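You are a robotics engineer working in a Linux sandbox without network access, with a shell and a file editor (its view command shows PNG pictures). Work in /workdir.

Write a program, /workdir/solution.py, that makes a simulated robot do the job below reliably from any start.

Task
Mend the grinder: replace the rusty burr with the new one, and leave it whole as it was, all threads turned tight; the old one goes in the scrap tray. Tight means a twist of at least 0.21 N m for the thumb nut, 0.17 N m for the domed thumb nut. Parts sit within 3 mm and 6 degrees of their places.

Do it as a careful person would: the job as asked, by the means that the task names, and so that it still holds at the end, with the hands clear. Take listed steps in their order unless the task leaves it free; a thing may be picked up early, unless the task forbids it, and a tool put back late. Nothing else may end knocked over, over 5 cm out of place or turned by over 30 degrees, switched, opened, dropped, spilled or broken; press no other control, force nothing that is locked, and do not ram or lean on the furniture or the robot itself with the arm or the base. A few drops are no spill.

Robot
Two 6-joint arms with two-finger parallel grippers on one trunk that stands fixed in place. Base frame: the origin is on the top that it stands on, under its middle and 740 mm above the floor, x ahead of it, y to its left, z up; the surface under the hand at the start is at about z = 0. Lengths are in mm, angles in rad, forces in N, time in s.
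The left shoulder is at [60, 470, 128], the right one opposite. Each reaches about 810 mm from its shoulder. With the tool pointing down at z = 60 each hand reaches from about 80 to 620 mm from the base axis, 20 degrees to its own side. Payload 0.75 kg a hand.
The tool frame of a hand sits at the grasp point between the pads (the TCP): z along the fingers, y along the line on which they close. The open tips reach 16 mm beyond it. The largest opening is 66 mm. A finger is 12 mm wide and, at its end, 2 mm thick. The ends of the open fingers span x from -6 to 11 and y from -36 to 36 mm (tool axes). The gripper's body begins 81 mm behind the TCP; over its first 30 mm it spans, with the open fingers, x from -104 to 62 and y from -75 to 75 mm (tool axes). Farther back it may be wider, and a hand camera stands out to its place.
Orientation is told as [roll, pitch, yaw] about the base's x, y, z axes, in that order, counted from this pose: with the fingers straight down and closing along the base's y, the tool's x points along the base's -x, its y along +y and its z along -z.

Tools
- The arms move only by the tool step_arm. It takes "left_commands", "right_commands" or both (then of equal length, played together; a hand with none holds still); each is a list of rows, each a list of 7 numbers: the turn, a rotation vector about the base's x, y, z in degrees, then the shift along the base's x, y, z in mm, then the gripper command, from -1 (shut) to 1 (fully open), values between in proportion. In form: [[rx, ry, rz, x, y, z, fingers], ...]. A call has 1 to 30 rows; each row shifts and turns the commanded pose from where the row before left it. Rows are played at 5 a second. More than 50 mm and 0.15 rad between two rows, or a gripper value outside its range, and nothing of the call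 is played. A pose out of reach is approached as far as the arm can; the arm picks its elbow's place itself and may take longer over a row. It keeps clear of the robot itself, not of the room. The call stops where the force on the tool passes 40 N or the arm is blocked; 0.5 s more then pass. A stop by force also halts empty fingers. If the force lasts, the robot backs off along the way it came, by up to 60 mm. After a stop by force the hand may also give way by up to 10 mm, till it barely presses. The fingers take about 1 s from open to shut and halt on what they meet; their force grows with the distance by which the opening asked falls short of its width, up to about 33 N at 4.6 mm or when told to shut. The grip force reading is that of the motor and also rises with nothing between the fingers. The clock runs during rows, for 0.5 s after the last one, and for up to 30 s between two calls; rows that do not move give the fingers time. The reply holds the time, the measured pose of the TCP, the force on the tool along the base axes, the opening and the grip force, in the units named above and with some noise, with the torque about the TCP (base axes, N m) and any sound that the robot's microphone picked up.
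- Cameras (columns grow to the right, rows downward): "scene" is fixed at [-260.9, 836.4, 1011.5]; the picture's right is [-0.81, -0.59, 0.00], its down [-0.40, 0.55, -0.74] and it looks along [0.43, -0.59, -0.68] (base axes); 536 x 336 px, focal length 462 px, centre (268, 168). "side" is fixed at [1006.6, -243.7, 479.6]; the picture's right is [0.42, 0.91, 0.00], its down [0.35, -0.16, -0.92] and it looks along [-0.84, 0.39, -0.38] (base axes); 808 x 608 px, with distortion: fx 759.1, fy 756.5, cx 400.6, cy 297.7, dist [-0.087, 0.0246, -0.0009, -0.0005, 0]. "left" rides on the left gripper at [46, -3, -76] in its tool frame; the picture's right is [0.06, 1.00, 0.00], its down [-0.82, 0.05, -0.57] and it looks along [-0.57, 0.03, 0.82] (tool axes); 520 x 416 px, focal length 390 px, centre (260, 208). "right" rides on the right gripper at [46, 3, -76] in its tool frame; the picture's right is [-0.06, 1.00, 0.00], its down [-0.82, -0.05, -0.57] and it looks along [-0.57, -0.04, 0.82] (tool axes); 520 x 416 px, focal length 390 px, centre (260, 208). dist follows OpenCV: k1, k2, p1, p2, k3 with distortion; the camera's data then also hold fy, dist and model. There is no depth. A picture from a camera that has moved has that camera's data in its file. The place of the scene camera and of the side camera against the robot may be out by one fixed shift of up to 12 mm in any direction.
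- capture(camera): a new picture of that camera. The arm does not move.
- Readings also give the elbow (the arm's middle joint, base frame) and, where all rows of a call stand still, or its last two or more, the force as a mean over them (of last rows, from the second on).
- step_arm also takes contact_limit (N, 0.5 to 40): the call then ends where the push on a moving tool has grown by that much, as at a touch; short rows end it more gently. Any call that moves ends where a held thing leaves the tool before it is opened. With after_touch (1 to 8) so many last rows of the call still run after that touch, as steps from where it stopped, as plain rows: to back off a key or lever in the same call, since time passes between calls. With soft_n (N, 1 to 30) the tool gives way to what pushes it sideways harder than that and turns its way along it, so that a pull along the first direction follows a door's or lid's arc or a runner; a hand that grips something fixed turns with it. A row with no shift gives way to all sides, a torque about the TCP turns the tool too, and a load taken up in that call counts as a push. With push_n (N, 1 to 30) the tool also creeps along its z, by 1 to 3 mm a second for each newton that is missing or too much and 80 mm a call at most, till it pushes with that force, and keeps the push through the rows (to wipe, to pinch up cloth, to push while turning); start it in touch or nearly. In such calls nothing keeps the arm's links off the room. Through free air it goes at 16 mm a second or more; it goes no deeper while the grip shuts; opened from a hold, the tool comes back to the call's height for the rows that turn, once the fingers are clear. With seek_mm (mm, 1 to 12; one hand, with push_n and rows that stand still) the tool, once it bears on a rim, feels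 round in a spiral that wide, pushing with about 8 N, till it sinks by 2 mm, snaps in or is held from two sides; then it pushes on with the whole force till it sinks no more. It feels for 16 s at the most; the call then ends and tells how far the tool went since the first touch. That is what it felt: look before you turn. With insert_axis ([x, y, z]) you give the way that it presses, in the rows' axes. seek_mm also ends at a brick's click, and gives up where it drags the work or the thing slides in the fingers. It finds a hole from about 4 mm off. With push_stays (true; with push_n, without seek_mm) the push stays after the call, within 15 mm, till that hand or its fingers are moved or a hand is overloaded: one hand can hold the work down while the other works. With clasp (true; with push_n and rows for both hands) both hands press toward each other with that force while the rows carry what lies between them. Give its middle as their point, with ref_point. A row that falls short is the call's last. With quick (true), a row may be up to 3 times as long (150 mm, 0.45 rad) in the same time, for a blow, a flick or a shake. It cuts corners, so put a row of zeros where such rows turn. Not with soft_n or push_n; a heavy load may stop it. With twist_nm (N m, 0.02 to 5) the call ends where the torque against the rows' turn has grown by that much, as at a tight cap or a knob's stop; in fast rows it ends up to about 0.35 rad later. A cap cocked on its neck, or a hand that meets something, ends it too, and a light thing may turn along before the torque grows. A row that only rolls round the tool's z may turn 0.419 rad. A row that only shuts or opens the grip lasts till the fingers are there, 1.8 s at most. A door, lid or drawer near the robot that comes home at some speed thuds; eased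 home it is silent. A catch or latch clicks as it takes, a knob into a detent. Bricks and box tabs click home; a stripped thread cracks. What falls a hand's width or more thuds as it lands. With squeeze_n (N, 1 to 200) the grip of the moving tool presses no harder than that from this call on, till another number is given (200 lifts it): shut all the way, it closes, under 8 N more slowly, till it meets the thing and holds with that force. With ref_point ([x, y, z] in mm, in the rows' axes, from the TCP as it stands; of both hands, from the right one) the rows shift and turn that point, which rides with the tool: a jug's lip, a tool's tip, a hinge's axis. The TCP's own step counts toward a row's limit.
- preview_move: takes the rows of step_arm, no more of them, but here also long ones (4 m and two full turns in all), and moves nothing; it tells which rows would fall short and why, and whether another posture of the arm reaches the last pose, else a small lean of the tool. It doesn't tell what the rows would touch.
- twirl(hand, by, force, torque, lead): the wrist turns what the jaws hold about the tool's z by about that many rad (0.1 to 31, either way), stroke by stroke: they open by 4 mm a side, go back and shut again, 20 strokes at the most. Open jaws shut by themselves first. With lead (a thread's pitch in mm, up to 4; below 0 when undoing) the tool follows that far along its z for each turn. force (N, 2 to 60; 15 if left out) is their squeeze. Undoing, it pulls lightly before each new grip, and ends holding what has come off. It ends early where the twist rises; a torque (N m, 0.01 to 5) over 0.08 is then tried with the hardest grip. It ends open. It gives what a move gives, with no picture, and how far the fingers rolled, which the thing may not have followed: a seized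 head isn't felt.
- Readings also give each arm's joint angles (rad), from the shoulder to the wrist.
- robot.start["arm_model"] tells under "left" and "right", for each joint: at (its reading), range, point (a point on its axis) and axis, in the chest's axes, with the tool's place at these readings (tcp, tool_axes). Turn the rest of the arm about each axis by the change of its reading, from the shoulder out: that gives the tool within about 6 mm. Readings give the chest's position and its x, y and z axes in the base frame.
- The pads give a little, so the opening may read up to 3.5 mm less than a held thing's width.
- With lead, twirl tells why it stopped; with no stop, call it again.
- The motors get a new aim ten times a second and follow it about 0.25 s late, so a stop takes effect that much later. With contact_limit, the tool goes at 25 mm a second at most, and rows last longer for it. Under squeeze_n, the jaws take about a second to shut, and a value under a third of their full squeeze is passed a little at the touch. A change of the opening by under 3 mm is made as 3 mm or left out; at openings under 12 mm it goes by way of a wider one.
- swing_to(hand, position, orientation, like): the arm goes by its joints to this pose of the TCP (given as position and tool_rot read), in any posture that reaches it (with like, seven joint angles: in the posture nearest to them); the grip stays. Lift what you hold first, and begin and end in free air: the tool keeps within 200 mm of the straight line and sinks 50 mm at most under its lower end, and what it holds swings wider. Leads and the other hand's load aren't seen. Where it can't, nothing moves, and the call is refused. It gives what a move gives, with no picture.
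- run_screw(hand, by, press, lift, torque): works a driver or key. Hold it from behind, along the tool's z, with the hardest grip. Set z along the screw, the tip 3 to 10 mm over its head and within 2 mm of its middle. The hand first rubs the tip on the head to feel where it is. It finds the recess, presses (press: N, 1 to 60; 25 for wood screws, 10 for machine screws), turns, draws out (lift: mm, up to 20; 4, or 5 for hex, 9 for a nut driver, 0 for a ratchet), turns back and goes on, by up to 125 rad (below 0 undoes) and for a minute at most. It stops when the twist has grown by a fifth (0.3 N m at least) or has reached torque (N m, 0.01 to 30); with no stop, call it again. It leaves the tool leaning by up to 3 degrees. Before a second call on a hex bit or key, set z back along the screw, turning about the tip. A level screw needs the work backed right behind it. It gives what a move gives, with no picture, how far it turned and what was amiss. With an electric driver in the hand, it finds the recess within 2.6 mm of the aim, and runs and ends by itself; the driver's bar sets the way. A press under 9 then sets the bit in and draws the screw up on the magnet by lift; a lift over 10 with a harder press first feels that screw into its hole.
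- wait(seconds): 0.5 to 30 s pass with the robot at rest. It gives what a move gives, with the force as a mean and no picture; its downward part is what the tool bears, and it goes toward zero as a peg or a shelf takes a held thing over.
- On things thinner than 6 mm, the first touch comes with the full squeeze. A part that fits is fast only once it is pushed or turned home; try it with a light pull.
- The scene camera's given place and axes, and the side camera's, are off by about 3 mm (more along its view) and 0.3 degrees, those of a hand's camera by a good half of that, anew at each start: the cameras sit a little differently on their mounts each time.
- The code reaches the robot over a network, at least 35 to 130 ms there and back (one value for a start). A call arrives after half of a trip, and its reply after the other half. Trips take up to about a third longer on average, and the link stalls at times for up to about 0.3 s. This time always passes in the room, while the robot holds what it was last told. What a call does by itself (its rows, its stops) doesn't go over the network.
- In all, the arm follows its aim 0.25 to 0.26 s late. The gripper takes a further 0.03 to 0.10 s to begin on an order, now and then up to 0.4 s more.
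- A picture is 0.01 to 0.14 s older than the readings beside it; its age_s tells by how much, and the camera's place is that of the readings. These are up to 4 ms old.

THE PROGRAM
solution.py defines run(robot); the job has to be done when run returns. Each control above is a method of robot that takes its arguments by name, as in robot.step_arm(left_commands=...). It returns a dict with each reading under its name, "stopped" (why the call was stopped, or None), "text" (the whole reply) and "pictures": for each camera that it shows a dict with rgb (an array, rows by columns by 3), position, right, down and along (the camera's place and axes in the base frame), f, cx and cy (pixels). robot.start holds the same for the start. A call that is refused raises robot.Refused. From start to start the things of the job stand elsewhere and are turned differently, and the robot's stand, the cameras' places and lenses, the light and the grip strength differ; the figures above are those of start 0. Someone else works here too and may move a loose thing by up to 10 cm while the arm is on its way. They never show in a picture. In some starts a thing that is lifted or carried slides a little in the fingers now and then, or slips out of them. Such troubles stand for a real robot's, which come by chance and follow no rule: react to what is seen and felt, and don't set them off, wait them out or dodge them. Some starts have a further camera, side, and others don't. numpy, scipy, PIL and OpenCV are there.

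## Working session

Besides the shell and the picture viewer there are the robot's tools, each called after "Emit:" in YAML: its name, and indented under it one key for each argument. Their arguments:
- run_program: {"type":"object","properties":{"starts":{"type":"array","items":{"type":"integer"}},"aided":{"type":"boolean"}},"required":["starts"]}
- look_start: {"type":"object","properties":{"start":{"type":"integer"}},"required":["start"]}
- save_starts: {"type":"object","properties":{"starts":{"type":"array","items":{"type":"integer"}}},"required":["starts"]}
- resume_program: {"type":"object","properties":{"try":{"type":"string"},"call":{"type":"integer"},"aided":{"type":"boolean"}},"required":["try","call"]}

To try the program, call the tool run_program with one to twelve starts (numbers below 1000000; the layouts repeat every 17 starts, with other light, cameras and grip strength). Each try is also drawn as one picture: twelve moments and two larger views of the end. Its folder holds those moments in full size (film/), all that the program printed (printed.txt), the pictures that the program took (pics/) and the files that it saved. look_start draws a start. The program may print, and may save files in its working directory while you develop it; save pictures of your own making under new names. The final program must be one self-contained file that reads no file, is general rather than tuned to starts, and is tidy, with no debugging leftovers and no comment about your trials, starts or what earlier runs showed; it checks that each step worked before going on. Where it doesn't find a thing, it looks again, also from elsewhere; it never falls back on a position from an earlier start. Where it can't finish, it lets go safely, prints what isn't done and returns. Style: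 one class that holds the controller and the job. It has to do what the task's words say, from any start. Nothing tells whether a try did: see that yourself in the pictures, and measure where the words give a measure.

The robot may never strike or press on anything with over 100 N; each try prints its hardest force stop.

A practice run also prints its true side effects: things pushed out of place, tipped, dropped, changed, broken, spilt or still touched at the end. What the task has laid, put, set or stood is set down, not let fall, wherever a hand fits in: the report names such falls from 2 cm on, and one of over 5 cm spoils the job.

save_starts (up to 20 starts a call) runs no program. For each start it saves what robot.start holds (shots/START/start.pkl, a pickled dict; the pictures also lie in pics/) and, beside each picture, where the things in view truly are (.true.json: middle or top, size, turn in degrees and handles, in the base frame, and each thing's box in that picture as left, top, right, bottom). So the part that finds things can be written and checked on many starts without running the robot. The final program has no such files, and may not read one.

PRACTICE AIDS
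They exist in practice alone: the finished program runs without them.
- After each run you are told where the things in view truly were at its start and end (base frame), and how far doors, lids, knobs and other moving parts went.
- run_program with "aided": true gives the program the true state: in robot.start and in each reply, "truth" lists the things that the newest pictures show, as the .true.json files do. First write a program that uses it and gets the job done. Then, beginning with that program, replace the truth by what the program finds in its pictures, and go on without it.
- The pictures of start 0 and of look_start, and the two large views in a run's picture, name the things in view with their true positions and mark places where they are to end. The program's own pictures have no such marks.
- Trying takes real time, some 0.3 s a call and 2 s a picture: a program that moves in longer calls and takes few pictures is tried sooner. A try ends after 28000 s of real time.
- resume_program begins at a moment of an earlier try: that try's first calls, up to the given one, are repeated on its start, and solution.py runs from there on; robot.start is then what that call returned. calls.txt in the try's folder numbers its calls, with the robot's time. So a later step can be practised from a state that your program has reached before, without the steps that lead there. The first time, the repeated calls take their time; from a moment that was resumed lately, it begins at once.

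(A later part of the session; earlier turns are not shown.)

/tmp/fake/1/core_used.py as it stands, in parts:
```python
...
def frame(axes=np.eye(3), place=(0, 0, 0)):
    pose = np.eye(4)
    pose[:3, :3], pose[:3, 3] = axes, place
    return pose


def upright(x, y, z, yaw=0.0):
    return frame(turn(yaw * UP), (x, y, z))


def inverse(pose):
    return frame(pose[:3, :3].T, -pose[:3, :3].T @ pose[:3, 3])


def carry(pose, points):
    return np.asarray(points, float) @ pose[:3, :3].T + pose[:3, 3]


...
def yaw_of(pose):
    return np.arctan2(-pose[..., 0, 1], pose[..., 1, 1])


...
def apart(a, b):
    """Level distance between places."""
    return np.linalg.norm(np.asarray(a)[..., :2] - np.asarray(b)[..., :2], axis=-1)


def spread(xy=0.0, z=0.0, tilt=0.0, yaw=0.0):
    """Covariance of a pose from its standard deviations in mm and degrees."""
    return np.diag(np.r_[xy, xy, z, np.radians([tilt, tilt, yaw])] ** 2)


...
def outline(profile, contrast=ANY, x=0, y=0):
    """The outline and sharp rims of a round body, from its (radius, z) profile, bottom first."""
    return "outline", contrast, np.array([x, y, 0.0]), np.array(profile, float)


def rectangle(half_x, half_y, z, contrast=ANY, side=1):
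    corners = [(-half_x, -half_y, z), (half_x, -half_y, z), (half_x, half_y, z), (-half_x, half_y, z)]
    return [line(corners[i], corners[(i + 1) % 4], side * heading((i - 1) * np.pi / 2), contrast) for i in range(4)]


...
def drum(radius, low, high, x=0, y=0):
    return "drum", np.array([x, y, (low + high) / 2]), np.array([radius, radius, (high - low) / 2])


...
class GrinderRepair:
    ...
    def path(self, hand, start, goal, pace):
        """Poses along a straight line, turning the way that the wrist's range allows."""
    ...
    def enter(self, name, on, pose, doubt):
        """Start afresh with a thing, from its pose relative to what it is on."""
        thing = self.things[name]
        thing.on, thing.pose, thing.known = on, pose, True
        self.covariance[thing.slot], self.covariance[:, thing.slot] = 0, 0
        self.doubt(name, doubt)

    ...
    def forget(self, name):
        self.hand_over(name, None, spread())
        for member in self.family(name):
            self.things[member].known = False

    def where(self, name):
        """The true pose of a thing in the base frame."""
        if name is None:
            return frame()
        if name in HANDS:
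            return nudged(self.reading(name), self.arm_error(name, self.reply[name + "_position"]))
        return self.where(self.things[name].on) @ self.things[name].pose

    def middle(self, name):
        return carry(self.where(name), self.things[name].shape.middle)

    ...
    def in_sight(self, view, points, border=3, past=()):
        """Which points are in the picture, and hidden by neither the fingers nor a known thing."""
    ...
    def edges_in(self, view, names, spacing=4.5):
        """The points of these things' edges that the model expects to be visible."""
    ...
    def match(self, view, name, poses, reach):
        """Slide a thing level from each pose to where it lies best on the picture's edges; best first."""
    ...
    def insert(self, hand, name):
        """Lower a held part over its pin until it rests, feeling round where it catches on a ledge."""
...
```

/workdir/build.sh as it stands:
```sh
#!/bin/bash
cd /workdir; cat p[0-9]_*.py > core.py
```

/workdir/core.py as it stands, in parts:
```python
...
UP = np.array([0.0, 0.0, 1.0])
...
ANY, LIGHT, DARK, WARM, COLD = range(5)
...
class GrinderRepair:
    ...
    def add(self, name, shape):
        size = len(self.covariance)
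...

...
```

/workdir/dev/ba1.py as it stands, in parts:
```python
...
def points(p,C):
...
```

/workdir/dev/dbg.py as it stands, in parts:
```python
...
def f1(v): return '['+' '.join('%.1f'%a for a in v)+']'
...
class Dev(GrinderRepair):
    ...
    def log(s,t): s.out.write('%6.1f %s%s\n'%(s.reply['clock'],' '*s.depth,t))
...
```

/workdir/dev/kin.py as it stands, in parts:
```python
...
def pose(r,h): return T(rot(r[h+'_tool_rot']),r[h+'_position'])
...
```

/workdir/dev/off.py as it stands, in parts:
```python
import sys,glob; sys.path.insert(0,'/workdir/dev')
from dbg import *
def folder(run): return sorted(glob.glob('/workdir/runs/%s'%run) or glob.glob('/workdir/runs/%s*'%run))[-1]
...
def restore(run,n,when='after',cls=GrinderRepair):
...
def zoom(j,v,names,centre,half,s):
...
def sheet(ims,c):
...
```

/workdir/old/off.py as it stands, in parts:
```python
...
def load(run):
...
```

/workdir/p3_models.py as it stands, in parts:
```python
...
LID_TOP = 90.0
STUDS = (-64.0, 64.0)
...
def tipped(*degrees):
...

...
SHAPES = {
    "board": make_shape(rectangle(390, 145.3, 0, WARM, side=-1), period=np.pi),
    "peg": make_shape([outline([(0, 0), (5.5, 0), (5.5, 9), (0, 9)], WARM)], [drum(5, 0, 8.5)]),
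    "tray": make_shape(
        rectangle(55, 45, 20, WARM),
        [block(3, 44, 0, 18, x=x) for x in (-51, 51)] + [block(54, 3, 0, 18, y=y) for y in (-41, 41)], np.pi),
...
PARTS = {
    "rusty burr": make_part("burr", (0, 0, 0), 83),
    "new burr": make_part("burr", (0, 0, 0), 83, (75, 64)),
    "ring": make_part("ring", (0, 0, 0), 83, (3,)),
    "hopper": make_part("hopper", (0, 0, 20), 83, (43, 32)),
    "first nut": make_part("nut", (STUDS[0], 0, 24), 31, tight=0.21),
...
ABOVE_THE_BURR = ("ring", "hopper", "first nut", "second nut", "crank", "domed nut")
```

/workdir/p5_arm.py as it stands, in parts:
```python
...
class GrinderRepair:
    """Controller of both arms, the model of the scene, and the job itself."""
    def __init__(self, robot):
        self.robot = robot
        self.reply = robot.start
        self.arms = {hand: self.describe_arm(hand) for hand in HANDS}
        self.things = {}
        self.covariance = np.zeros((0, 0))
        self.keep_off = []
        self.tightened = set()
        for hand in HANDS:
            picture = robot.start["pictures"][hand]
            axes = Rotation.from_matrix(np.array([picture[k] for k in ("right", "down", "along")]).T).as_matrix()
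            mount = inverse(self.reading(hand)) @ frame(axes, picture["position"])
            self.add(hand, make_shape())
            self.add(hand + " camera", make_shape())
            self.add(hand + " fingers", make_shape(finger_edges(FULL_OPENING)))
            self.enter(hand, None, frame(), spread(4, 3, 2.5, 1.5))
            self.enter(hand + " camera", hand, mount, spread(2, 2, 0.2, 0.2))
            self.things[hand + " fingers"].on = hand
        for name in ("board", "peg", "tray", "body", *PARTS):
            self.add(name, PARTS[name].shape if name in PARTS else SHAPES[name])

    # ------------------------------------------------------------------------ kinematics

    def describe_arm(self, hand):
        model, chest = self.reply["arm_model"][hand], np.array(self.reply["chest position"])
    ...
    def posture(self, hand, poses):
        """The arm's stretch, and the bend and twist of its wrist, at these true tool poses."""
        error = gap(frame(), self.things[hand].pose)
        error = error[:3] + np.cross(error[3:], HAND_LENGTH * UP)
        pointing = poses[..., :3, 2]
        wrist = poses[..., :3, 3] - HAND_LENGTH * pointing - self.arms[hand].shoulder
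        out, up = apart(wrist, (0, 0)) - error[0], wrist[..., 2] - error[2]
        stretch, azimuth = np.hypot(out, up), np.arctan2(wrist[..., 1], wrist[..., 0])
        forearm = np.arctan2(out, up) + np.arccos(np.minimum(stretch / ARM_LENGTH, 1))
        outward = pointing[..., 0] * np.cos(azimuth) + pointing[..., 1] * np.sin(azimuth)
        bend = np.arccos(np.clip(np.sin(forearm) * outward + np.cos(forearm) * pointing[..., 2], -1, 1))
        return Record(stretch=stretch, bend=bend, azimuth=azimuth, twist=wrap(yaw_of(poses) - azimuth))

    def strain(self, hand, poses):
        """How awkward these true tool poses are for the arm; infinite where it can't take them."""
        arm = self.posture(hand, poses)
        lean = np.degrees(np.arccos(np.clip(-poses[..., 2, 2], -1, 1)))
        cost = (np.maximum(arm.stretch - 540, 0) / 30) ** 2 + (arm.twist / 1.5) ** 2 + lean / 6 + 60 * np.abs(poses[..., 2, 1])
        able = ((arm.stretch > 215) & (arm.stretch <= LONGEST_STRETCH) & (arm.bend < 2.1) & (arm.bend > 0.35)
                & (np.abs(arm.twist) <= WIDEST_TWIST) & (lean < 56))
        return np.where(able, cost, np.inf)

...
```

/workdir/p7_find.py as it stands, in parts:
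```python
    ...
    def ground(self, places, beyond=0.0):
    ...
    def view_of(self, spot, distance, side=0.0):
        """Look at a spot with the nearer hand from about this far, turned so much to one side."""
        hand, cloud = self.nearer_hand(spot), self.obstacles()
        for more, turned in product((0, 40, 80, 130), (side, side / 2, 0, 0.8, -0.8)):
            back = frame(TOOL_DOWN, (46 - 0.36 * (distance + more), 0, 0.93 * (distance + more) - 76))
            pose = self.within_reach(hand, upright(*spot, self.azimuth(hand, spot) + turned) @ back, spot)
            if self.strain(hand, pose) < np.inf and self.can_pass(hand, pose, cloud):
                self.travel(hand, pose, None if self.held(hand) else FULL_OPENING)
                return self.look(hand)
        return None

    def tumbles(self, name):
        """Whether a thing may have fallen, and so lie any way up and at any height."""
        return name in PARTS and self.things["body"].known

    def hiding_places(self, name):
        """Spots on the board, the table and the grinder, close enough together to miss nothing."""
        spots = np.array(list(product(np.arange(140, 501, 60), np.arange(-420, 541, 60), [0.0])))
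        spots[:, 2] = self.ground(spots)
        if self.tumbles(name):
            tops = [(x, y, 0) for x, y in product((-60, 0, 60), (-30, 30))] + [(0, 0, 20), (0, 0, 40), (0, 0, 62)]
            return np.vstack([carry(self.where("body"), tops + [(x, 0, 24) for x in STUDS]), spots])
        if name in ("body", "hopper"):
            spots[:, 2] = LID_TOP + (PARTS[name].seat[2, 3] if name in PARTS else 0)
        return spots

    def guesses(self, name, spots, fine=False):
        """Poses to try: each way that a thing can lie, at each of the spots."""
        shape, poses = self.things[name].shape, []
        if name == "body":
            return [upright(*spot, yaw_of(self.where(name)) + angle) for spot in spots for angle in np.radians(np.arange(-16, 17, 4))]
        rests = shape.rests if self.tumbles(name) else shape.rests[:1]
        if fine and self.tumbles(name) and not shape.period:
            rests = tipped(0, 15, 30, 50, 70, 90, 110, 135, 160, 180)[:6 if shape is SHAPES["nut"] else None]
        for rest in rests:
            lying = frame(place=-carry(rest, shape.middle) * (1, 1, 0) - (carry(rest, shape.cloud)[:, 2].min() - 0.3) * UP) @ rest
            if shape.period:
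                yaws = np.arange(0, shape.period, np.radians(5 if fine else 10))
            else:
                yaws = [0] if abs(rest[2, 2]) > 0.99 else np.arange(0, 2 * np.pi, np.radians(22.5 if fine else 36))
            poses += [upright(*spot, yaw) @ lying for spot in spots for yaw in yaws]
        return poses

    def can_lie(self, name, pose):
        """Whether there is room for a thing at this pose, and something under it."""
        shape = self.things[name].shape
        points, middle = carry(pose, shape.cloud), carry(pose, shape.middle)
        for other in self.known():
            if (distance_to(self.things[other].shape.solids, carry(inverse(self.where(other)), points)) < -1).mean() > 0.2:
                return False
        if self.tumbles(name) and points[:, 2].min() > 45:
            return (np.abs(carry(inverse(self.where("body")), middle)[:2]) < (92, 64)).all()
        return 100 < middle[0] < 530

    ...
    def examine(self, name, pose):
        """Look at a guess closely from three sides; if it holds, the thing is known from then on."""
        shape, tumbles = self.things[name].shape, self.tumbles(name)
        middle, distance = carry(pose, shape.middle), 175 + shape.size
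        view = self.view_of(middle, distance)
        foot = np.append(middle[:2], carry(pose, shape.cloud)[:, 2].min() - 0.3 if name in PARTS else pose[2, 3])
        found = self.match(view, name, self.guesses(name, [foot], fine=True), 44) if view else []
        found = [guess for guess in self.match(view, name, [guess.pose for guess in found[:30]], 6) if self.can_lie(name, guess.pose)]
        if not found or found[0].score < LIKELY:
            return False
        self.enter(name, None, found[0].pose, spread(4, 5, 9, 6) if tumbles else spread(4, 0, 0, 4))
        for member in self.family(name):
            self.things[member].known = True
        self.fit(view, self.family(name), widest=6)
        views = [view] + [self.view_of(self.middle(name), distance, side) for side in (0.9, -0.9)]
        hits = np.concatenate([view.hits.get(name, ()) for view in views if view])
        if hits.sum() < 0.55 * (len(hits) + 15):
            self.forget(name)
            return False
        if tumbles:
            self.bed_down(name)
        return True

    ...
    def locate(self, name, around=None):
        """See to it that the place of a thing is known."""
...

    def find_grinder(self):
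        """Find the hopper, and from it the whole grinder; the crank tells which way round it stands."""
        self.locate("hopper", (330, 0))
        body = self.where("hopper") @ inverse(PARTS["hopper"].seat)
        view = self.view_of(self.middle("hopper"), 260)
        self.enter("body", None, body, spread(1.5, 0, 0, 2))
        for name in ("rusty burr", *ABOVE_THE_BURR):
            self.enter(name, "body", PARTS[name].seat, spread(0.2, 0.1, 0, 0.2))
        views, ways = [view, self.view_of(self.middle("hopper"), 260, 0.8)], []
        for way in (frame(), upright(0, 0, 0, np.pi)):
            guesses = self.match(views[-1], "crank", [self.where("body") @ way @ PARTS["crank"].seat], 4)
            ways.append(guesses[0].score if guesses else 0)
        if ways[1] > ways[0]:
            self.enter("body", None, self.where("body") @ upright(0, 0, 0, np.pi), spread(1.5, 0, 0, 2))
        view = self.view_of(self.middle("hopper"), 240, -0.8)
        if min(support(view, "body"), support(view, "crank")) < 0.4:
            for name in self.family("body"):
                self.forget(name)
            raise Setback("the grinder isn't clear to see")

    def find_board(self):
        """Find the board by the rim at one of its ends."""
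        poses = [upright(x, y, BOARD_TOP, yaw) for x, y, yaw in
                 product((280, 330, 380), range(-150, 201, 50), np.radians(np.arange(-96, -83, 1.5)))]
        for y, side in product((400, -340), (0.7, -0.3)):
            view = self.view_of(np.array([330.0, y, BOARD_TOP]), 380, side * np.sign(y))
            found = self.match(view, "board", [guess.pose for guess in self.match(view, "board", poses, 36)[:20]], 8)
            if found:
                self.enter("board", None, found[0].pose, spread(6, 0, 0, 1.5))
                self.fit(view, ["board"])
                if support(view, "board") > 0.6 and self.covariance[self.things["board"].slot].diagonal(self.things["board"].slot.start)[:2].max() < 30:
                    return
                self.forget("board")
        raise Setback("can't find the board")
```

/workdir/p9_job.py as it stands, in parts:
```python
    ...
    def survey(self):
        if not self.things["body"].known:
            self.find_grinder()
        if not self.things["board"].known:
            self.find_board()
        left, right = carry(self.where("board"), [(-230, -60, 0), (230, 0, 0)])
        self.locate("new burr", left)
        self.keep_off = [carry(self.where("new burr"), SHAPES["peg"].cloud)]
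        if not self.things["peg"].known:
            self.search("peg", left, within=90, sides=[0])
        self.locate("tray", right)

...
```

View /workdir/v/a.png

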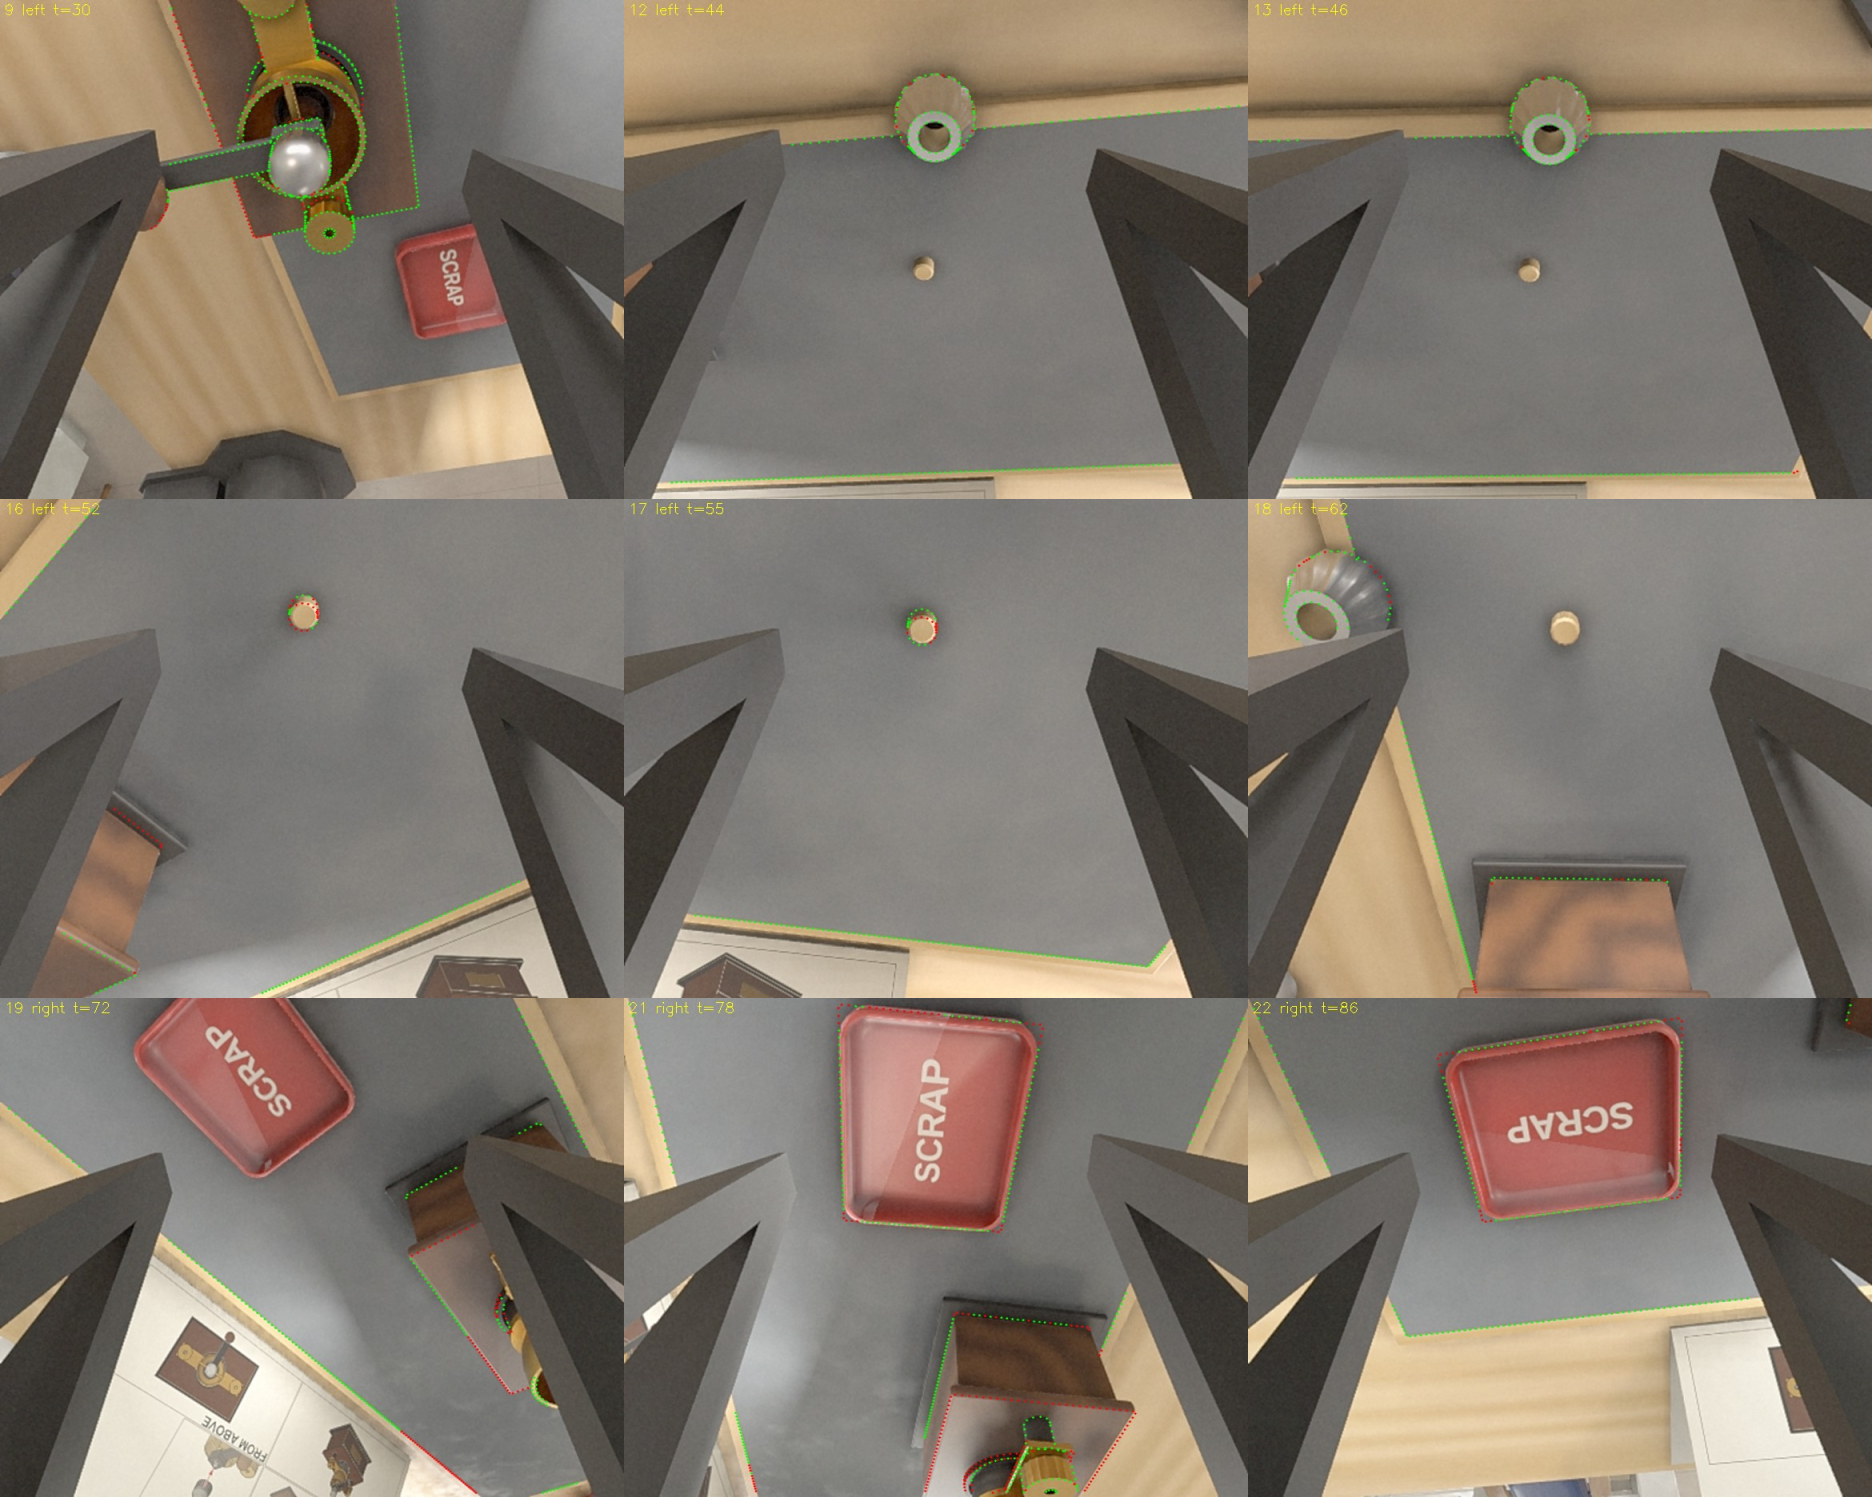

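```bash
cd /workdir && cat > l.sh <<'E'
#!/bin/bash
# l.sh run [from to] : log without plain moves
f=$(ls -d /workdir/runs/$1 | tail -1)/log.txt
awk -v a=${2:-0} -v b=${3:-99999} '$1+0>=a && $1+0<=b' $f | grep -vE "${X:-^ *[0-9.]+ +(\. |> travel|> go_home|> settle|> view_of|> forget|> bed_down)}" | cut -c1-${W:-200}
E
chmod +x l.sh; for s in 0 1 2 4 5 6 9 10 13 14 15; do echo "--- $s"; grep -E "> search|< search|< examine|> examine|SETBACK|find_board" runs/010_start$s/log.txt | sed -E 's/ +/ /g; s/examine/ex/; s/search/S/' | awk '{printf "%s | ", $0}' | cut -c1-900; echo; done
```

```text
--- 0
 0.0 > S(hopper, (330,0)) |  7.5 > ex(hopper, [299.7 -9.3 110.0]) |  24.7 < ex = False |  24.7 > ex(hopper, [281.6 -139.3 110.0]) |  27.3 < ex = False |  27.3 > ex(hopper, [423.0 28.1 110.0]) |  35.1 < ex = False |  35.1 > ex(hopper, [428.3 121.0 110.0]) |  37.6 < ex = False |  37.6 > ex(hopper, [252.8 -43.7 110.0]) |  45.4 < ex = False |  45.4 > ex(hopper, [291.7 -83.2 110.0]) |  47.8 < ex = False |  47.8 > ex(hopper, [527.3 -129.8 110.0]) |  51.2 < ex = False |  59.0 > ex(hopper, [169.9 -20.8 110.0]) |  68.1 < ex = False |  68.1 > ex(hopper, [424.4 174.3 110.0]) |  76.3 < ex = False |  76.3 > ex(hopper, [191.2 -214.0 110.0]) |  83.0 < ex = False |  103.9 > ex(hopper, [417.0 220.9 110.0]) |  114.8 < ex = False |  114.8 > ex(hopper, [421.9 328.6 110.0]) |  117.8 < ex = False |  122.9 > ex(hopper, [468.0 -333.2 110.0]) |  126.0 < ex = False |  126.0 > ex(hopper, [442.3 -205.6 110.0]) |  1

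--- 1
 0.0 > S(hopper, (330,0)) |  6.5 > ex(hopper, [393.6 44.4 110.0]) |  25.3 < ex = False |  25.3 > ex(hopper, [186.6 92.6 110.0]) |  28.2 < ex = False |  28.2 > ex(hopper, [430.1 110.2 110.0]) |  31.7 < ex = False |  31.7 > ex(hopper, [281.0 331.7 110.0]) |  35.5 < ex = False |  35.5 > ex(hopper, [313.6 353.0 110.0]) |  37.6 < ex = False |  37.6 > ex(hopper, [419.1 1.2 110.0]) |  41.8 < ex = False |  49.8 > ex(hopper, [174.6 -2.2 110.0]) |  54.5 < ex = False |  54.5 > ex(hopper, [418.5 -105.3 110.0]) |  59.0 < ex = False |  59.0 > ex(hopper, [418.1 -183.9 110.0]) |  71.5 < ex = False |  78.1 > ex(hopper, [271.7 -204.1 110.0]) |  80.9 < ex = False |  89.8 > ex(hopper, [448.6 246.7 110.0]) |  100.4 < ex = False |  100.4 > ex(hopper, [448.1 346.5 110.0]) |  103.3 < ex = False |  103.3 > ex(hopper, [449.0 283.2 110.0]) |  105.7 < ex = False |  111.0 > ex(hopper, [456.9 -316.0 110.0]) |  113.9 

--- 2
 0.0 > S(hopper, (330,0)) |  4.5 > ex(hopper, [421.7 19.9 110.0]) |  18.4 < ex = False |  18.4 > ex(hopper, [279.1 -157.4 110.0]) |  25.6 < ex = False |  25.6 > ex(hopper, [421.6 -26.5 110.0]) |  45.9 < ex = False |  45.9 > ex(hopper, [443.1 134.9 110.0]) |  51.1 < ex = False |  51.1 > ex(hopper, [422.7 110.4 110.0]) |  53.3 < ex = False |  53.3 > ex(hopper, [420.0 -102.3 110.0]) |  70.3 < ex = False |  70.3 > ex(hopper, [454.9 -15.1 110.0]) |  73.3 < ex = False |  73.3 > ex(hopper, [261.8 -103.0 110.0]) |  76.5 < ex = False |  83.9 > ex(hopper, [342.4 99.6 110.0]) |  97.0 < ex = True |  97.0 < S = True |  106.5 > find_board() |  115.3 > S(new burr, [268.3 289.5 12.0]) |  119.7 > ex(new burr, [278.8 279.9 12.0]) |  133.6 < ex = True |  133.6 < S = True |  133.6 > S(peg, [268.3 289.5 12.0]) |  136.5 > ex(peg, [253.8 250.0 12.3]) |  149.0 < ex = True |  149.0 < S = True |  149.0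 > S(tray, 

--- 4
 0.0 > S(hopper, (330,0)) |  6.7 > ex(hopper, [349.3 41.8 110.0]) |  19.3 < ex = True |  19.3 < S = True |  31.5 > find_board() |  40.3 > S(new burr, [255.3 284.6 12.0]) |  45.5 > ex(new burr, [349.2 75.6 108.2]) |  63.8 < ex = False |  63.8 > ex(new burr, [239.6 296.5 12.0]) |  77.3 < ex = True |  77.3 < S = True |  77.3 > S(peg, [255.3 284.6 12.0]) |  81.7 > ex(peg, [242.7 251.2 12.3]) |  94.8 < ex = True |  94.8 < S = True |  94.8 > S(tray, [304.1 -176.7 12.0]) |  104.2 > ex(tray, [308.8 -192.7 12.3]) |  119.0 < ex = True |  119.0 < S = True | 

--- 5
 0.0 > S(hopper, (330,0)) |  6.9 > ex(hopper, [332.6 83.0 110.0]) |  25.9 < ex = True |  25.9 < S = True |  38.0 > find_board() |  46.7 > S(new burr, [284.9 268.7 12.0]) |  52.1 > ex(new burr, [373.1 137.4 98.0]) |  67.0 < ex = False |  67.0 > ex(new burr, [353.0 26.7 108.2]) |  82.4 < ex = True |  82.4 < S = True |  82.4 > S(peg, [284.9 268.7 12.0]) |  85.9 > ex(peg, [273.0 224.5 12.3]) |  97.0 < ex = False |  97.0 > ex(peg, [193.4 241.2 12.3]) |  109.3 < ex = False |  109.3 < S = False |  109.3 > S(tray, [345.0 -191.3 12.0]) |  120.2 > ex(tray, [338.8 -221.8 12.3]) |  130.9 < ex = True |  130.9 < S = True | 

--- 6
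 0.0 > S(hopper, (330,0)) |  6.8 > ex(hopper, [406.0 51.8 110.0]) |  21.2 < ex = False |  21.2 > ex(hopper, [404.9 -42.1 110.0]) |  40.9 < ex = False |  40.9 > ex(hopper, [270.9 -108.2 110.0]) |  43.9 < ex = False |  43.9 > ex(hopper, [405.0 -2.2 110.0]) |  63.1 < ex = False |  63.1 > ex(hopper, [405.2 109.1 110.0]) |  66.1 < ex = False |  69.1 > ex(hopper, [407.5 170.7 110.0]) |  72.2 < ex = False |  72.2 > ex(hopper, [165.1 1.5 110.0]) |  76.5 < ex = False |  76.5 > ex(hopper, [359.8 173.0 110.0]) |  91.0 < ex = True |  91.0 < S = True |  101.8 > find_board() |  109.6 > S(new burr, [260.6 330.4 12.0]) |  112.7 > ex(new burr, [172.8 320.7 12.0]) |  126.2 < ex = True |  126.2 < S = True |  126.2 > S(peg, [260.6 330.4 12.0]) |  129.6 > ex(peg, [252.6 292.8 12.3]) |  142.6 < ex = False |  142.6 < S = False |  142.6 > S(tray, [316.1 -130.2 12.0]) |  151.9 > ex(tray, [315.0 -152.2 12.3]) |  

--- 9
 0.0 > S(hopper, (330,0)) |  6.4 > ex(hopper, [287.9 19.2 110.0]) |  17.1 < ex = True |  17.1 < S = True |  29.1 > find_board() |  34.2 > S(new burr, [269.5 294.1 12.0]) |  39.2 > ex(new burr, [192.4 317.7 12.0]) |  52.8 < ex = True |  52.8 < S = True |  52.8 > S(peg, [269.5 294.1 12.0]) |  55.8 > ex(peg, [259.7 264.6 12.3]) |  68.4 < ex = False |  68.4 > ex(peg, [181.7 312.5 12.3]) |  71.2 < ex = False |  71.2 < S = False |  71.2 > S(tray, [318.0 -167.3 12.0]) |  76.7 > ex(tray, [326.9 -179.6 12.3]) |  89.8 < ex = True |  89.8 < S = True | 

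--- 10
 0.0 > S(hopper, (330,0)) |  5.5 > ex(hopper, [327.5 -29.6 110.0]) |  22.1 < ex = False |  22.1 > ex(hopper, [425.6 -11.9 110.0]) |  41.9 < ex = False |  41.9 > ex(hopper, [426.1 -51.3 110.0]) |  59.1 < ex = False |  59.1 > ex(hopper, [246.9 -134.0 110.0]) |  62.2 < ex = False |  62.2 > ex(hopper, [426.8 -82.3 110.0]) |  65.3 < ex = False |  65.3 > ex(hopper, [427.5 -127.3 110.0]) |  67.6 < ex = False |  67.6 > ex(hopper, [297.4 -183.1 110.0]) |  70.5 < ex = False |  70.5 > ex(hopper, [457.9 -39.4 110.0]) |  73.6 < ex = False |  73.6 > ex(hopper, [303.3 -130.9 110.0]) |  76.5 < ex = False |  76.5 > ex(hopper, [416.5 129.1 110.0]) |  83.5 < ex = False |  86.4 > ex(hopper, [184.8 -175.7 110.0]) |  93.9 < ex = False |  93.9 > ex(hopper, [387.8 87.6 110.0]) |  101.0 < ex = False |  103.2 > ex(hopper, [452.9 1.4 110.0]) |  119.5 < ex = False |  129.0 > ex(hopper, [423.6 321.8 110.0]) |  131.7

--- 13
 0.0 > S(hopper, (330,0)) |  7.0 > ex(hopper, [373.7 176.8 110.0]) |  25.1 < ex = True |  25.1 < S = True |  34.5 > find_board() |  39.0 > S(new burr, [270.9 234.4 12.0]) |  44.6 > ex(new burr, [218.2 254.4 12.0]) |  58.6 < ex = True |  58.6 < S = True |  58.6 > S(peg, [270.9 234.4 12.0]) |  61.5 > ex(peg, [258.9 195.5 12.3]) |  71.1 < ex = False |  71.1 > ex(peg, [204.9 254.3 12.3]) |  73.2 < ex = False |  73.2 < S = False |  73.2 > S(tray, [317.9 -227.1 12.0]) |  78.8 > ex(tray, [314.1 -248.1 12.3]) |  91.8 < ex = True |  91.8 < S = True | 

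--- 14
 0.0 > S(hopper, (330,0)) |  6.8 > ex(hopper, [439.5 52.4 110.0]) |  20.9 < ex = False |  20.9 > ex(hopper, [360.9 29.6 110.0]) |  36.3 < ex = False |  36.3 > ex(hopper, [293.7 -147.4 110.0]) |  45.2 < ex = False |  45.2 > ex(hopper, [440.6 90.1 110.0]) |  52.3 < ex = False |  52.3 > ex(hopper, [438.8 -74.5 110.0]) |  69.1 < ex = False |  69.1 > ex(hopper, [193.8 -93.8 110.0]) |  72.8 < ex = False |  72.8 > ex(hopper, [331.5 -149.1 110.0]) |  75.7 < ex = False |  75.7 > ex(hopper, [304.4 -92.0 110.0]) |  78.1 < ex = False |  78.1 > ex(hopper, [330.5 42.6 110.0]) |  97.3 < ex = False |  99.9 > ex(hopper, [436.9 170.6 110.0]) |  114.0 < ex = False |  114.0 > ex(hopper, [183.6 -7.2 110.0]) |  124.5 < ex = False |  124.5 > ex(hopper, [355.8 99.2 110.0]) |  133.1 < ex = False |  133.1 > ex(hopper, [192.3 -188.7 110.0]) |  140.0 < ex = False |  154.5 > ex(hopper, [457.6 231.3 110.0]) |  157.0 

--- 15
 0.0 > S(hopper, (330,0)) |  6.0 > ex(hopper, [335.8 -27.7 110.0]) |  24.1 < ex = False |  24.1 > ex(hopper, [309.6 -120.1 110.0]) |  27.0 < ex = False |  27.0 > ex(hopper, [255.3 -117.8 110.0]) |  29.3 < ex = False |  29.3 > ex(hopper, [315.5 -65.2 110.0]) |  40.1 < ex = True |  40.1 < S = True |  53.5 > find_board() |  62.9 > S(new burr, [255.2 239.8 12.0]) |  66.0 > ex(new burr, [204.5 152.8 20.0]) |  79.1 < ex = True |  79.1 < S = True |  79.1 > S(peg, [255.2 239.8 12.0]) |  82.6 > ex(peg, [249.2 207.9 12.3]) |  94.6 < ex = False |  97.6 > ex(peg, [162.3 309.7 12.3]) |  100.1 < ex = False |  100.1 < S = False |  100.1 > S(tray, [350.8 -214.1 12.0]) |  105.7 > ex(tray, [328.9 -229.4 12.3]) |  122.6 < ex = True |  122.6 < S = True | 
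```

```bash
cd /workdir && grep -B6 -m2 SETBACK runs/010_start1/log.txt | cut -c1-200; cat > /tmp/a.py <<'E'
import sys; sys.path.insert(0,'/workdir/dev')
from off import *
ims=[]
for run,ns,name in (('010_start11',(16,17),'peg'),('010_start11',(12,13,18),'new burr')):
    for n in ns:
        j,v=restore(run,n); ims.append(zoom(j,v,[name],j.middle(name),50,4))
for run in ('010_start2','010_start4','010_start9','010_start13','010_start6','010_start15'):
  for name in ('new burr','peg'):
    L=[l for l in open(folder(run)+'/log.txt') if name.replace(' ','_')+':' in l]
    if not L: continue
    l=max(L,key=lambda l:int(l.split(name.replace(' ','_')+':')[1].split('/')[0])); n=int(l.split('#')[1].split()[0])
    j,v=restore(run,n); ims.append(zoom(j,v,[name],j.middle(name),50,4))
sheet(ims[:15],5)
E
python3 /tmp/a.py
```

```text
 164.4   match hopper n=60 reach 6 0.1s: 0.15[247.4 493.7 129.9] 0.13[168.4 478.1 129.9] 0.12[171.5 461.5 129.9]
 164.4   > view_of([440.0 420.0 110.0], 320, 0)
 164.4    > travel(left, [371.4 429.0 331.6], 66.00)
 164.4     > go_home(right)
 164.4     #38 l arm[-2.6 3.9 5.4][-1.9 0.6 1.1] 
 166.4     . l13 [87.3 439.9 329.6] y-54 l8 F[-1.2 0.5 -5.3] T0.04 w65.9 
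 166.4     !! SETBACK left hand out of reach, approached as far as the arm can
--
 168.0  > search(hopper, (330,0))
 168.0   > forget(hopper)
 168.0   > view_of([320.0 0.0 110.0], 320, 0)
 168.0    > travel(right, [278.2 -75.6 325.5], 66.00)
 168.0     > go_home(left)
 169.7      . l117 [89.2 442.1 334.4] y-43 l11 F[0.2 0.5 -3.4] T-0.10 w65.9 
 169.7      !! SETBACK left hand out of reach, approached as far as the arm can
```

View /workdir/v/a.png

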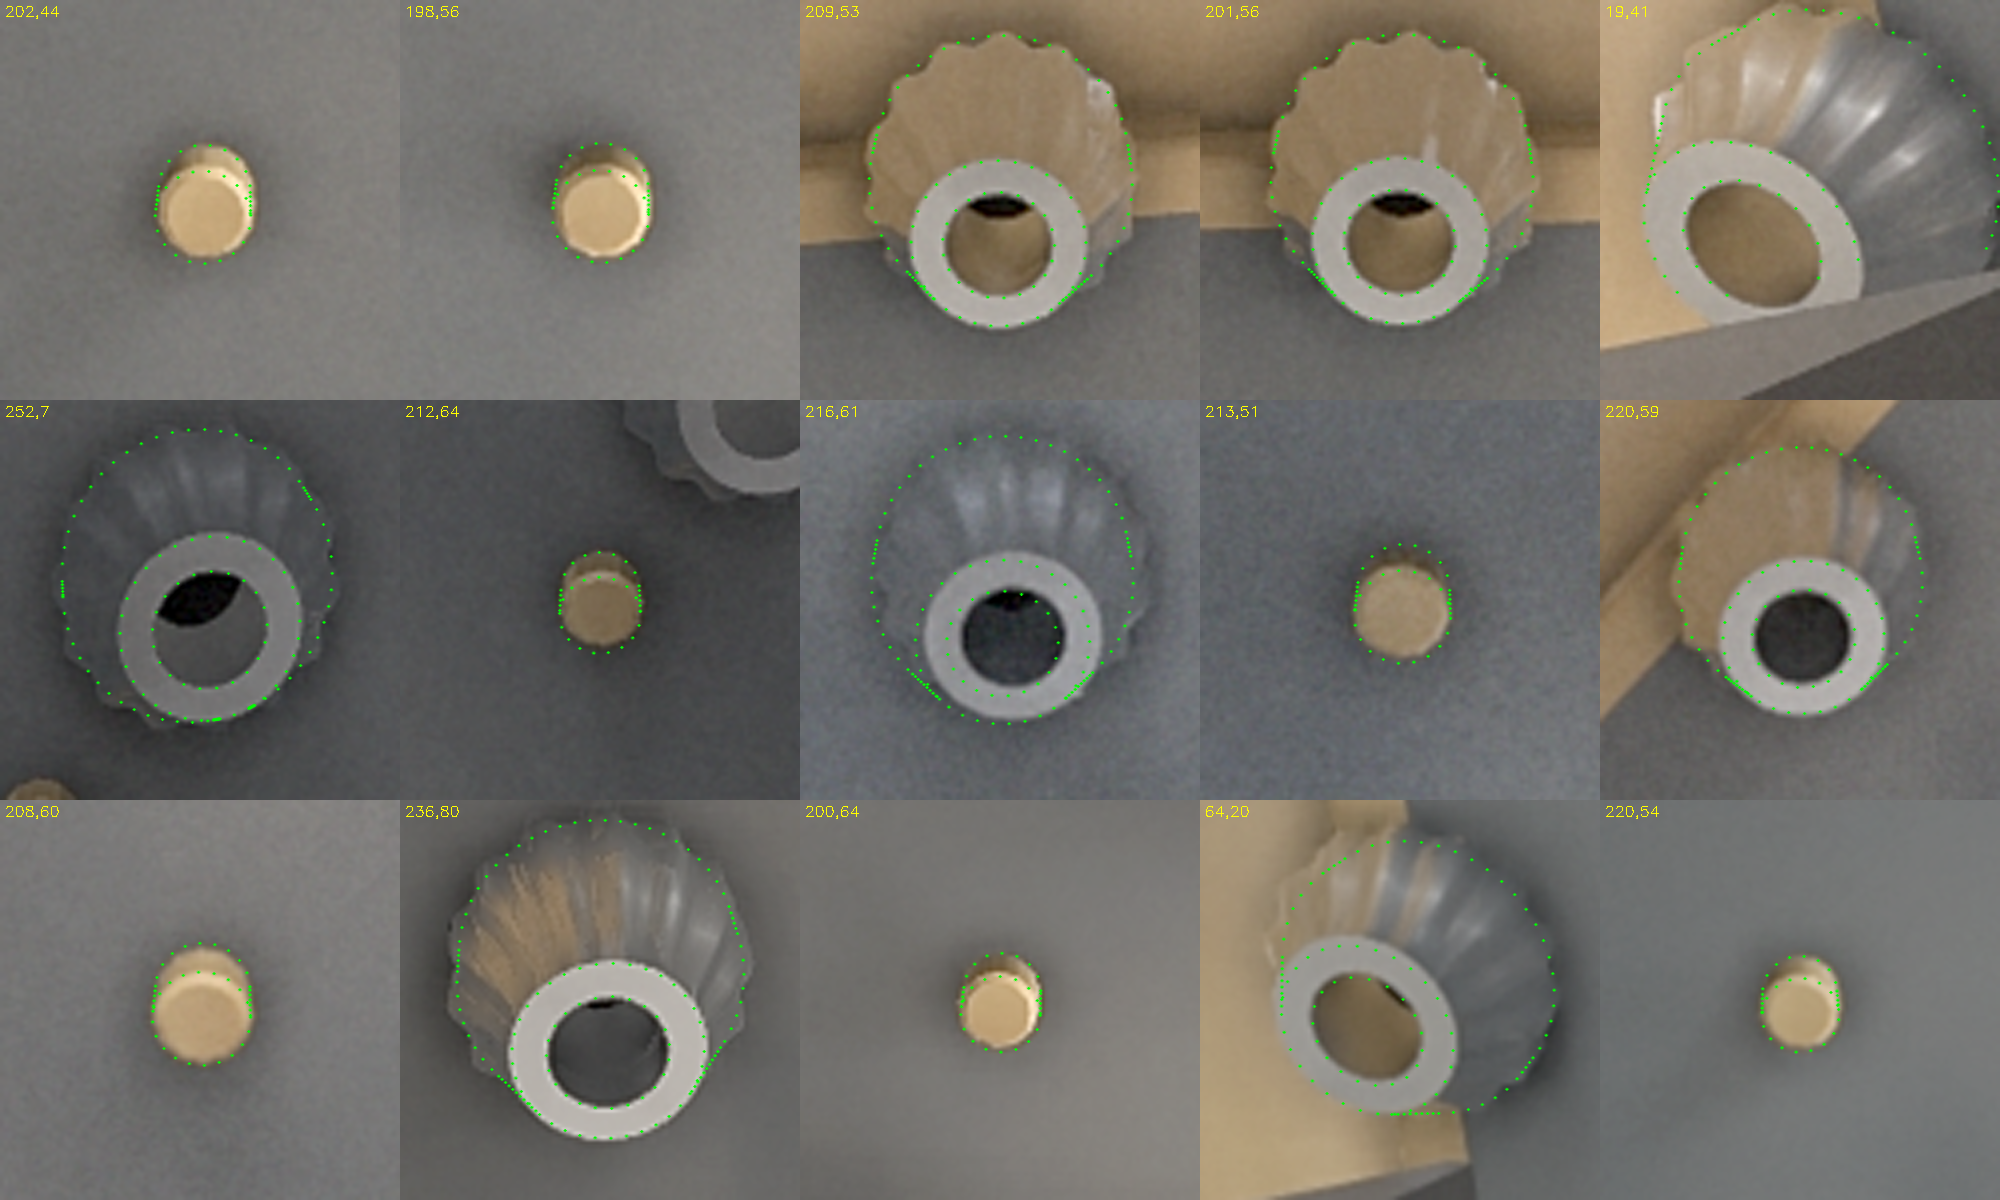

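```bash
cd /workdir && python3 - <<'E'
import re
def sub(f,a,b,n=1):
    s=open(f).read(); assert s.count(a)>=1,(f,a); open(f,'w').write(s.replace(a,b) if n==0 else s.replace(a,b,n))
sub('p3_models.py','outline([(0, 0), (5.5, 0), (5.5, 9), (0, 9)], WARM)], [drum(5, 0, 8.5)])','outline([(0, 0), (5.7, 0), (5.7, 7), (4.9, 8), (0, 8)], WARM)], [drum(5.2, 0, 7)])')
sub('p5_arm.py','''            self.add(name, PARTS[name].shape if name in PARTS else SHAPES[name])
''','''            self.add(name, PARTS[name].shape if name in PARTS else SHAPES[name])
        for name in ("rusty burr", *ABOVE_THE_BURR):
            self.enter(name, "body", PARTS[name].seat, spread(0.2, 0.1, 0, 0.2))
        self.forget("body")
''')
sub('p5_arm.py','''        self.tightened = set()
''','''        self.handled = set()
        self.tightened = set()
''')
sub('p5_arm.py','return Record(stretch=stretch, bend=bend,','return Record(out=out, stretch=stretch, bend=bend,')
sub('p5_arm.py','able = ((arm.stretch > 215) &','able = ((arm.out > 110) & (arm.stretch > 215) &')
s=open('p7_find.py').read()
a=s.index('    def tumbles'); b=s.index('    def can_lie')
s=s[:a]+'''    def hiding_places(self, name):
        """Spots on the board and the table, and for a dropped part on the grinder, close enough to miss nothing."""
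        spots = np.array(list(product(np.arange(140, 501, 60), np.arange(-420, 541, 60), [LID_TOP])))
        if name != "body":
            spots[:, 2] = self.ground(spots)
        if name in self.handled:
            tops = [(x, y, 0) for x, y in product((-60, 0, 60), (-30, 30))] + [(0, 0, 20), (0, 0, 40), (0, 0, 62)]
            spots = np.vstack([carry(self.where("body"), tops + [(x, 0, 24) for x in STUDS]), spots])
        return spots

    def guesses(self, name, spots, fine=False):
        """Poses to try: each way that a thing can lie, at each of the spots."""
        shape, poses, step = self.things[name].shape, [], np.radians(5 if fine else 10)
        if name == "body":
            half = np.pi if self.things["crank"].on == "body" else np.pi / 2
            return [upright(*spot, yaw_of(self.where(name)) + angle) for spot in spots for angle in np.arange(-half, half, step)]
        rests = shape.rests if name in self.handled else shape.rests[:1]
        if fine and name in PARTS and not shape.period:
            rests = tipped(0, 15, 30, 50, 70, 90, 110, 135, 160, 180)[:6 if shape is SHAPES["nut"] else None]
        for rest in rests:
            lying = frame(place=-carry(rest, shape.middle) * (1, 1, 0) - (carry(rest, shape.cloud)[:, 2].min() - 0.3) * UP) @ rest
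            if shape.period:
                yaws = np.arange(0, shape.period, step)
            else:
                yaws = [0] if abs(rest[2, 2]) > 0.99 else np.arange(0, 2 * np.pi, np.radians(22.5 if fine else 36))
            poses += [upright(*spot, yaw) @ lying for spot in spots for yaw in yaws]
        return poses

'''+s[b:]
a=s.index('    def find_grinder'); b=s.index('    def find_board')
s=s[:a]+s[b:]
s=s.replace('if self.tumbles(name) and points','if name in PARTS and points').replace('shape, tumbles = self.things[name].shape, self.tumbles(name)','shape, tumbles = self.things[name].shape, name in PARTS')
s=s.replace('(side, side / 2, 0, 0.8, -0.8))','(side, side / 2, 0, 0.8, -0.8, 2.3, -2.3))')
open('p7_find.py','w').write(s)
sub('p9_job.py','''        if not self.things["body"].known:
            self.find_grinder()
''','''        self.locate("body", (330, 0))
''')
E
./build.sh; cat > /tmp/a.py <<'E'
import sys; sys.path.insert(0,'/workdir/dev')
from off import *
for s in (0,1,2,4,5,6,9,10,11,13,14,15):
    run='010_start%d'%s
    st=pickle.load(open(folder(run)+'/s/start.pkl','rb')); j0=GrinderRepair(Record(start=st))
    j,v=restore(run,3,'before')
    for n in ('body','rusty burr',*ABOVE_THE_BURR): t=j.things[n]; t.on,t.pose,t.known=j0.things[n].on,j0.things[n].pose,False
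    T=[t for t in st['truth'] if 'body' in t['name']][0]
    spots=j.hiding_places('body'); eye=j.where(v.hand+' camera')[:3,3]
    cov=j.in_sight(v,spots+12*UP,24)&(np.linalg.norm(spots-eye,axis=1)<470); t0=time.time()
    f=j.match(v,'body',j.guesses('body',spots[cov]),44); t1=time.time()
    f=j.match(v,'body',[g.pose for g in f[:60]],6)
    good=[g for g in f if apart(g.pose[:3,3],T['centre'])<35]; bad=[g for g in f if apart(g.pose[:3,3],T['centre'])>=35]
    print(s,cov.sum(),'%.1fs'%(t1-t0),T['centre'][:2],T['yaw'],'good',['%.2f %s %.0f'%(g.score,f1(g.pose[:2,3]),np.degrees(yaw_of(g.pose))) for g in good[:2]],'bad',['%.2f %s'%(g.score,f1(g.pose[:2,3])) for g in bad[:1]])
E
python3 /tmp/a.py
```

```text
0 21 9.8s [303.0, -10.0] -91.0 good ['0.37 [297.2 -7.4] -90', '0.32 [297.6 -8.8] 90'] bad ['0.22 [291.7 -135.8]']
1 23 9.5s [397.0, 36.0] -82.0 good ['0.50 [393.1 45.9] -80', '0.49 [393.9 45.5] -80'] bad ['0.21 [466.2 -19.9]']
2 22 8.8s [343.0, 104.0] -133.0 good ['0.19 [332.1 88.1] -130', '0.15 [330.7 87.5] 50'] bad ['0.19 [278.8 -166.9]']
4 20 8.1s [366.0, 54.0] -76.0 good ['0.41 [347.2 41.6] -80', '0.40 [346.8 42.1] -80'] bad ['0.19 [303.4 69.3]']
5 24 9.7s [340.0, 92.0] -95.0 good ['0.52 [332.4 82.4] -90', '0.51 [332.4 84.0] -90'] bad ['0.18 [331.1 -44.0]']
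6 20 8.5s [347.0, 145.0] -139.0 good [] bad ['0.21 [459.3 105.4]']
9 22 8.8s [298.0, 31.0] -51.0 good ['0.37 [285.5 17.8] -50', '0.35 [289.2 20.1] -60'] bad ['0.19 [267.6 -168.9]']
10 24 9.4s [322.0, -34.0] -88.0 good ['0.61 [326.3 -28.1] -90', '0.53 [326.8 -29.5] -90'] bad ['0.19 [290.1 -200.9]']
11 21 8.4s [263.0, 46.0] -94.0 good ['0.50 [269.1 46.2] -90', '0.42 [268.1 46.6] 90'] bad ['0.22 [267.5 -80.6]']
13 21 8.6s [370.0, 167.0] -99.0 good ['0.46 [372.3 176.5] -100', '0.45 [373.7 176.9] -100'] bad ['0.16 [425.9 99.8]']
14 20 8.1s [350.0, 41.0] -133.0 good ['0.33 [357.5 36.1] -130', '0.33 [358.1 33.9] -130'] bad ['0.23 [462.1 47.6]']
15 23 9.3s [334.0, -35.0] -68.0 good ['0.35 [337.0 -27.1] -70', '0.33 [337.5 -27.1] -70'] bad ['0.19 [301.9 60.9]']
```

```bash
cd /workdir && cat > /tmp/a.py <<'E'
import sys; sys.path.insert(0,'/workdir/dev')
from off import *
SHAPES['body'].edges+=rectangle(84,56,-8)
ims=[]
for run in ('010_start11','010_start4','010_start9','010_start13','010_start5','010_start15'):
    L=[l for l in open(folder(run)+'/log.txt') if ' body:' in l and 'hopper:' in l]
    for l in (L[0],L[2]):
        n=int(l.split('#')[1].split()[0]); j,v=restore(run,n)
        seen=j.edges_in(v,['body']); loc=carry(inverse(j.where('body')),seen.points); k=np.abs(loc[:,2]+8)<.1
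        c=seen.points[k].mean(0) if k.any() else j.middle('body')
        if k.any(): c=seen.points[k][np.argmin(np.linalg.norm(seen.points[k]-c,axis=1))]
        ims.append(zoom(j,v,['body'],c,80,3))
sheet(ims,4)
E
python3 /tmp/a.py
```

```text
(no output)
```

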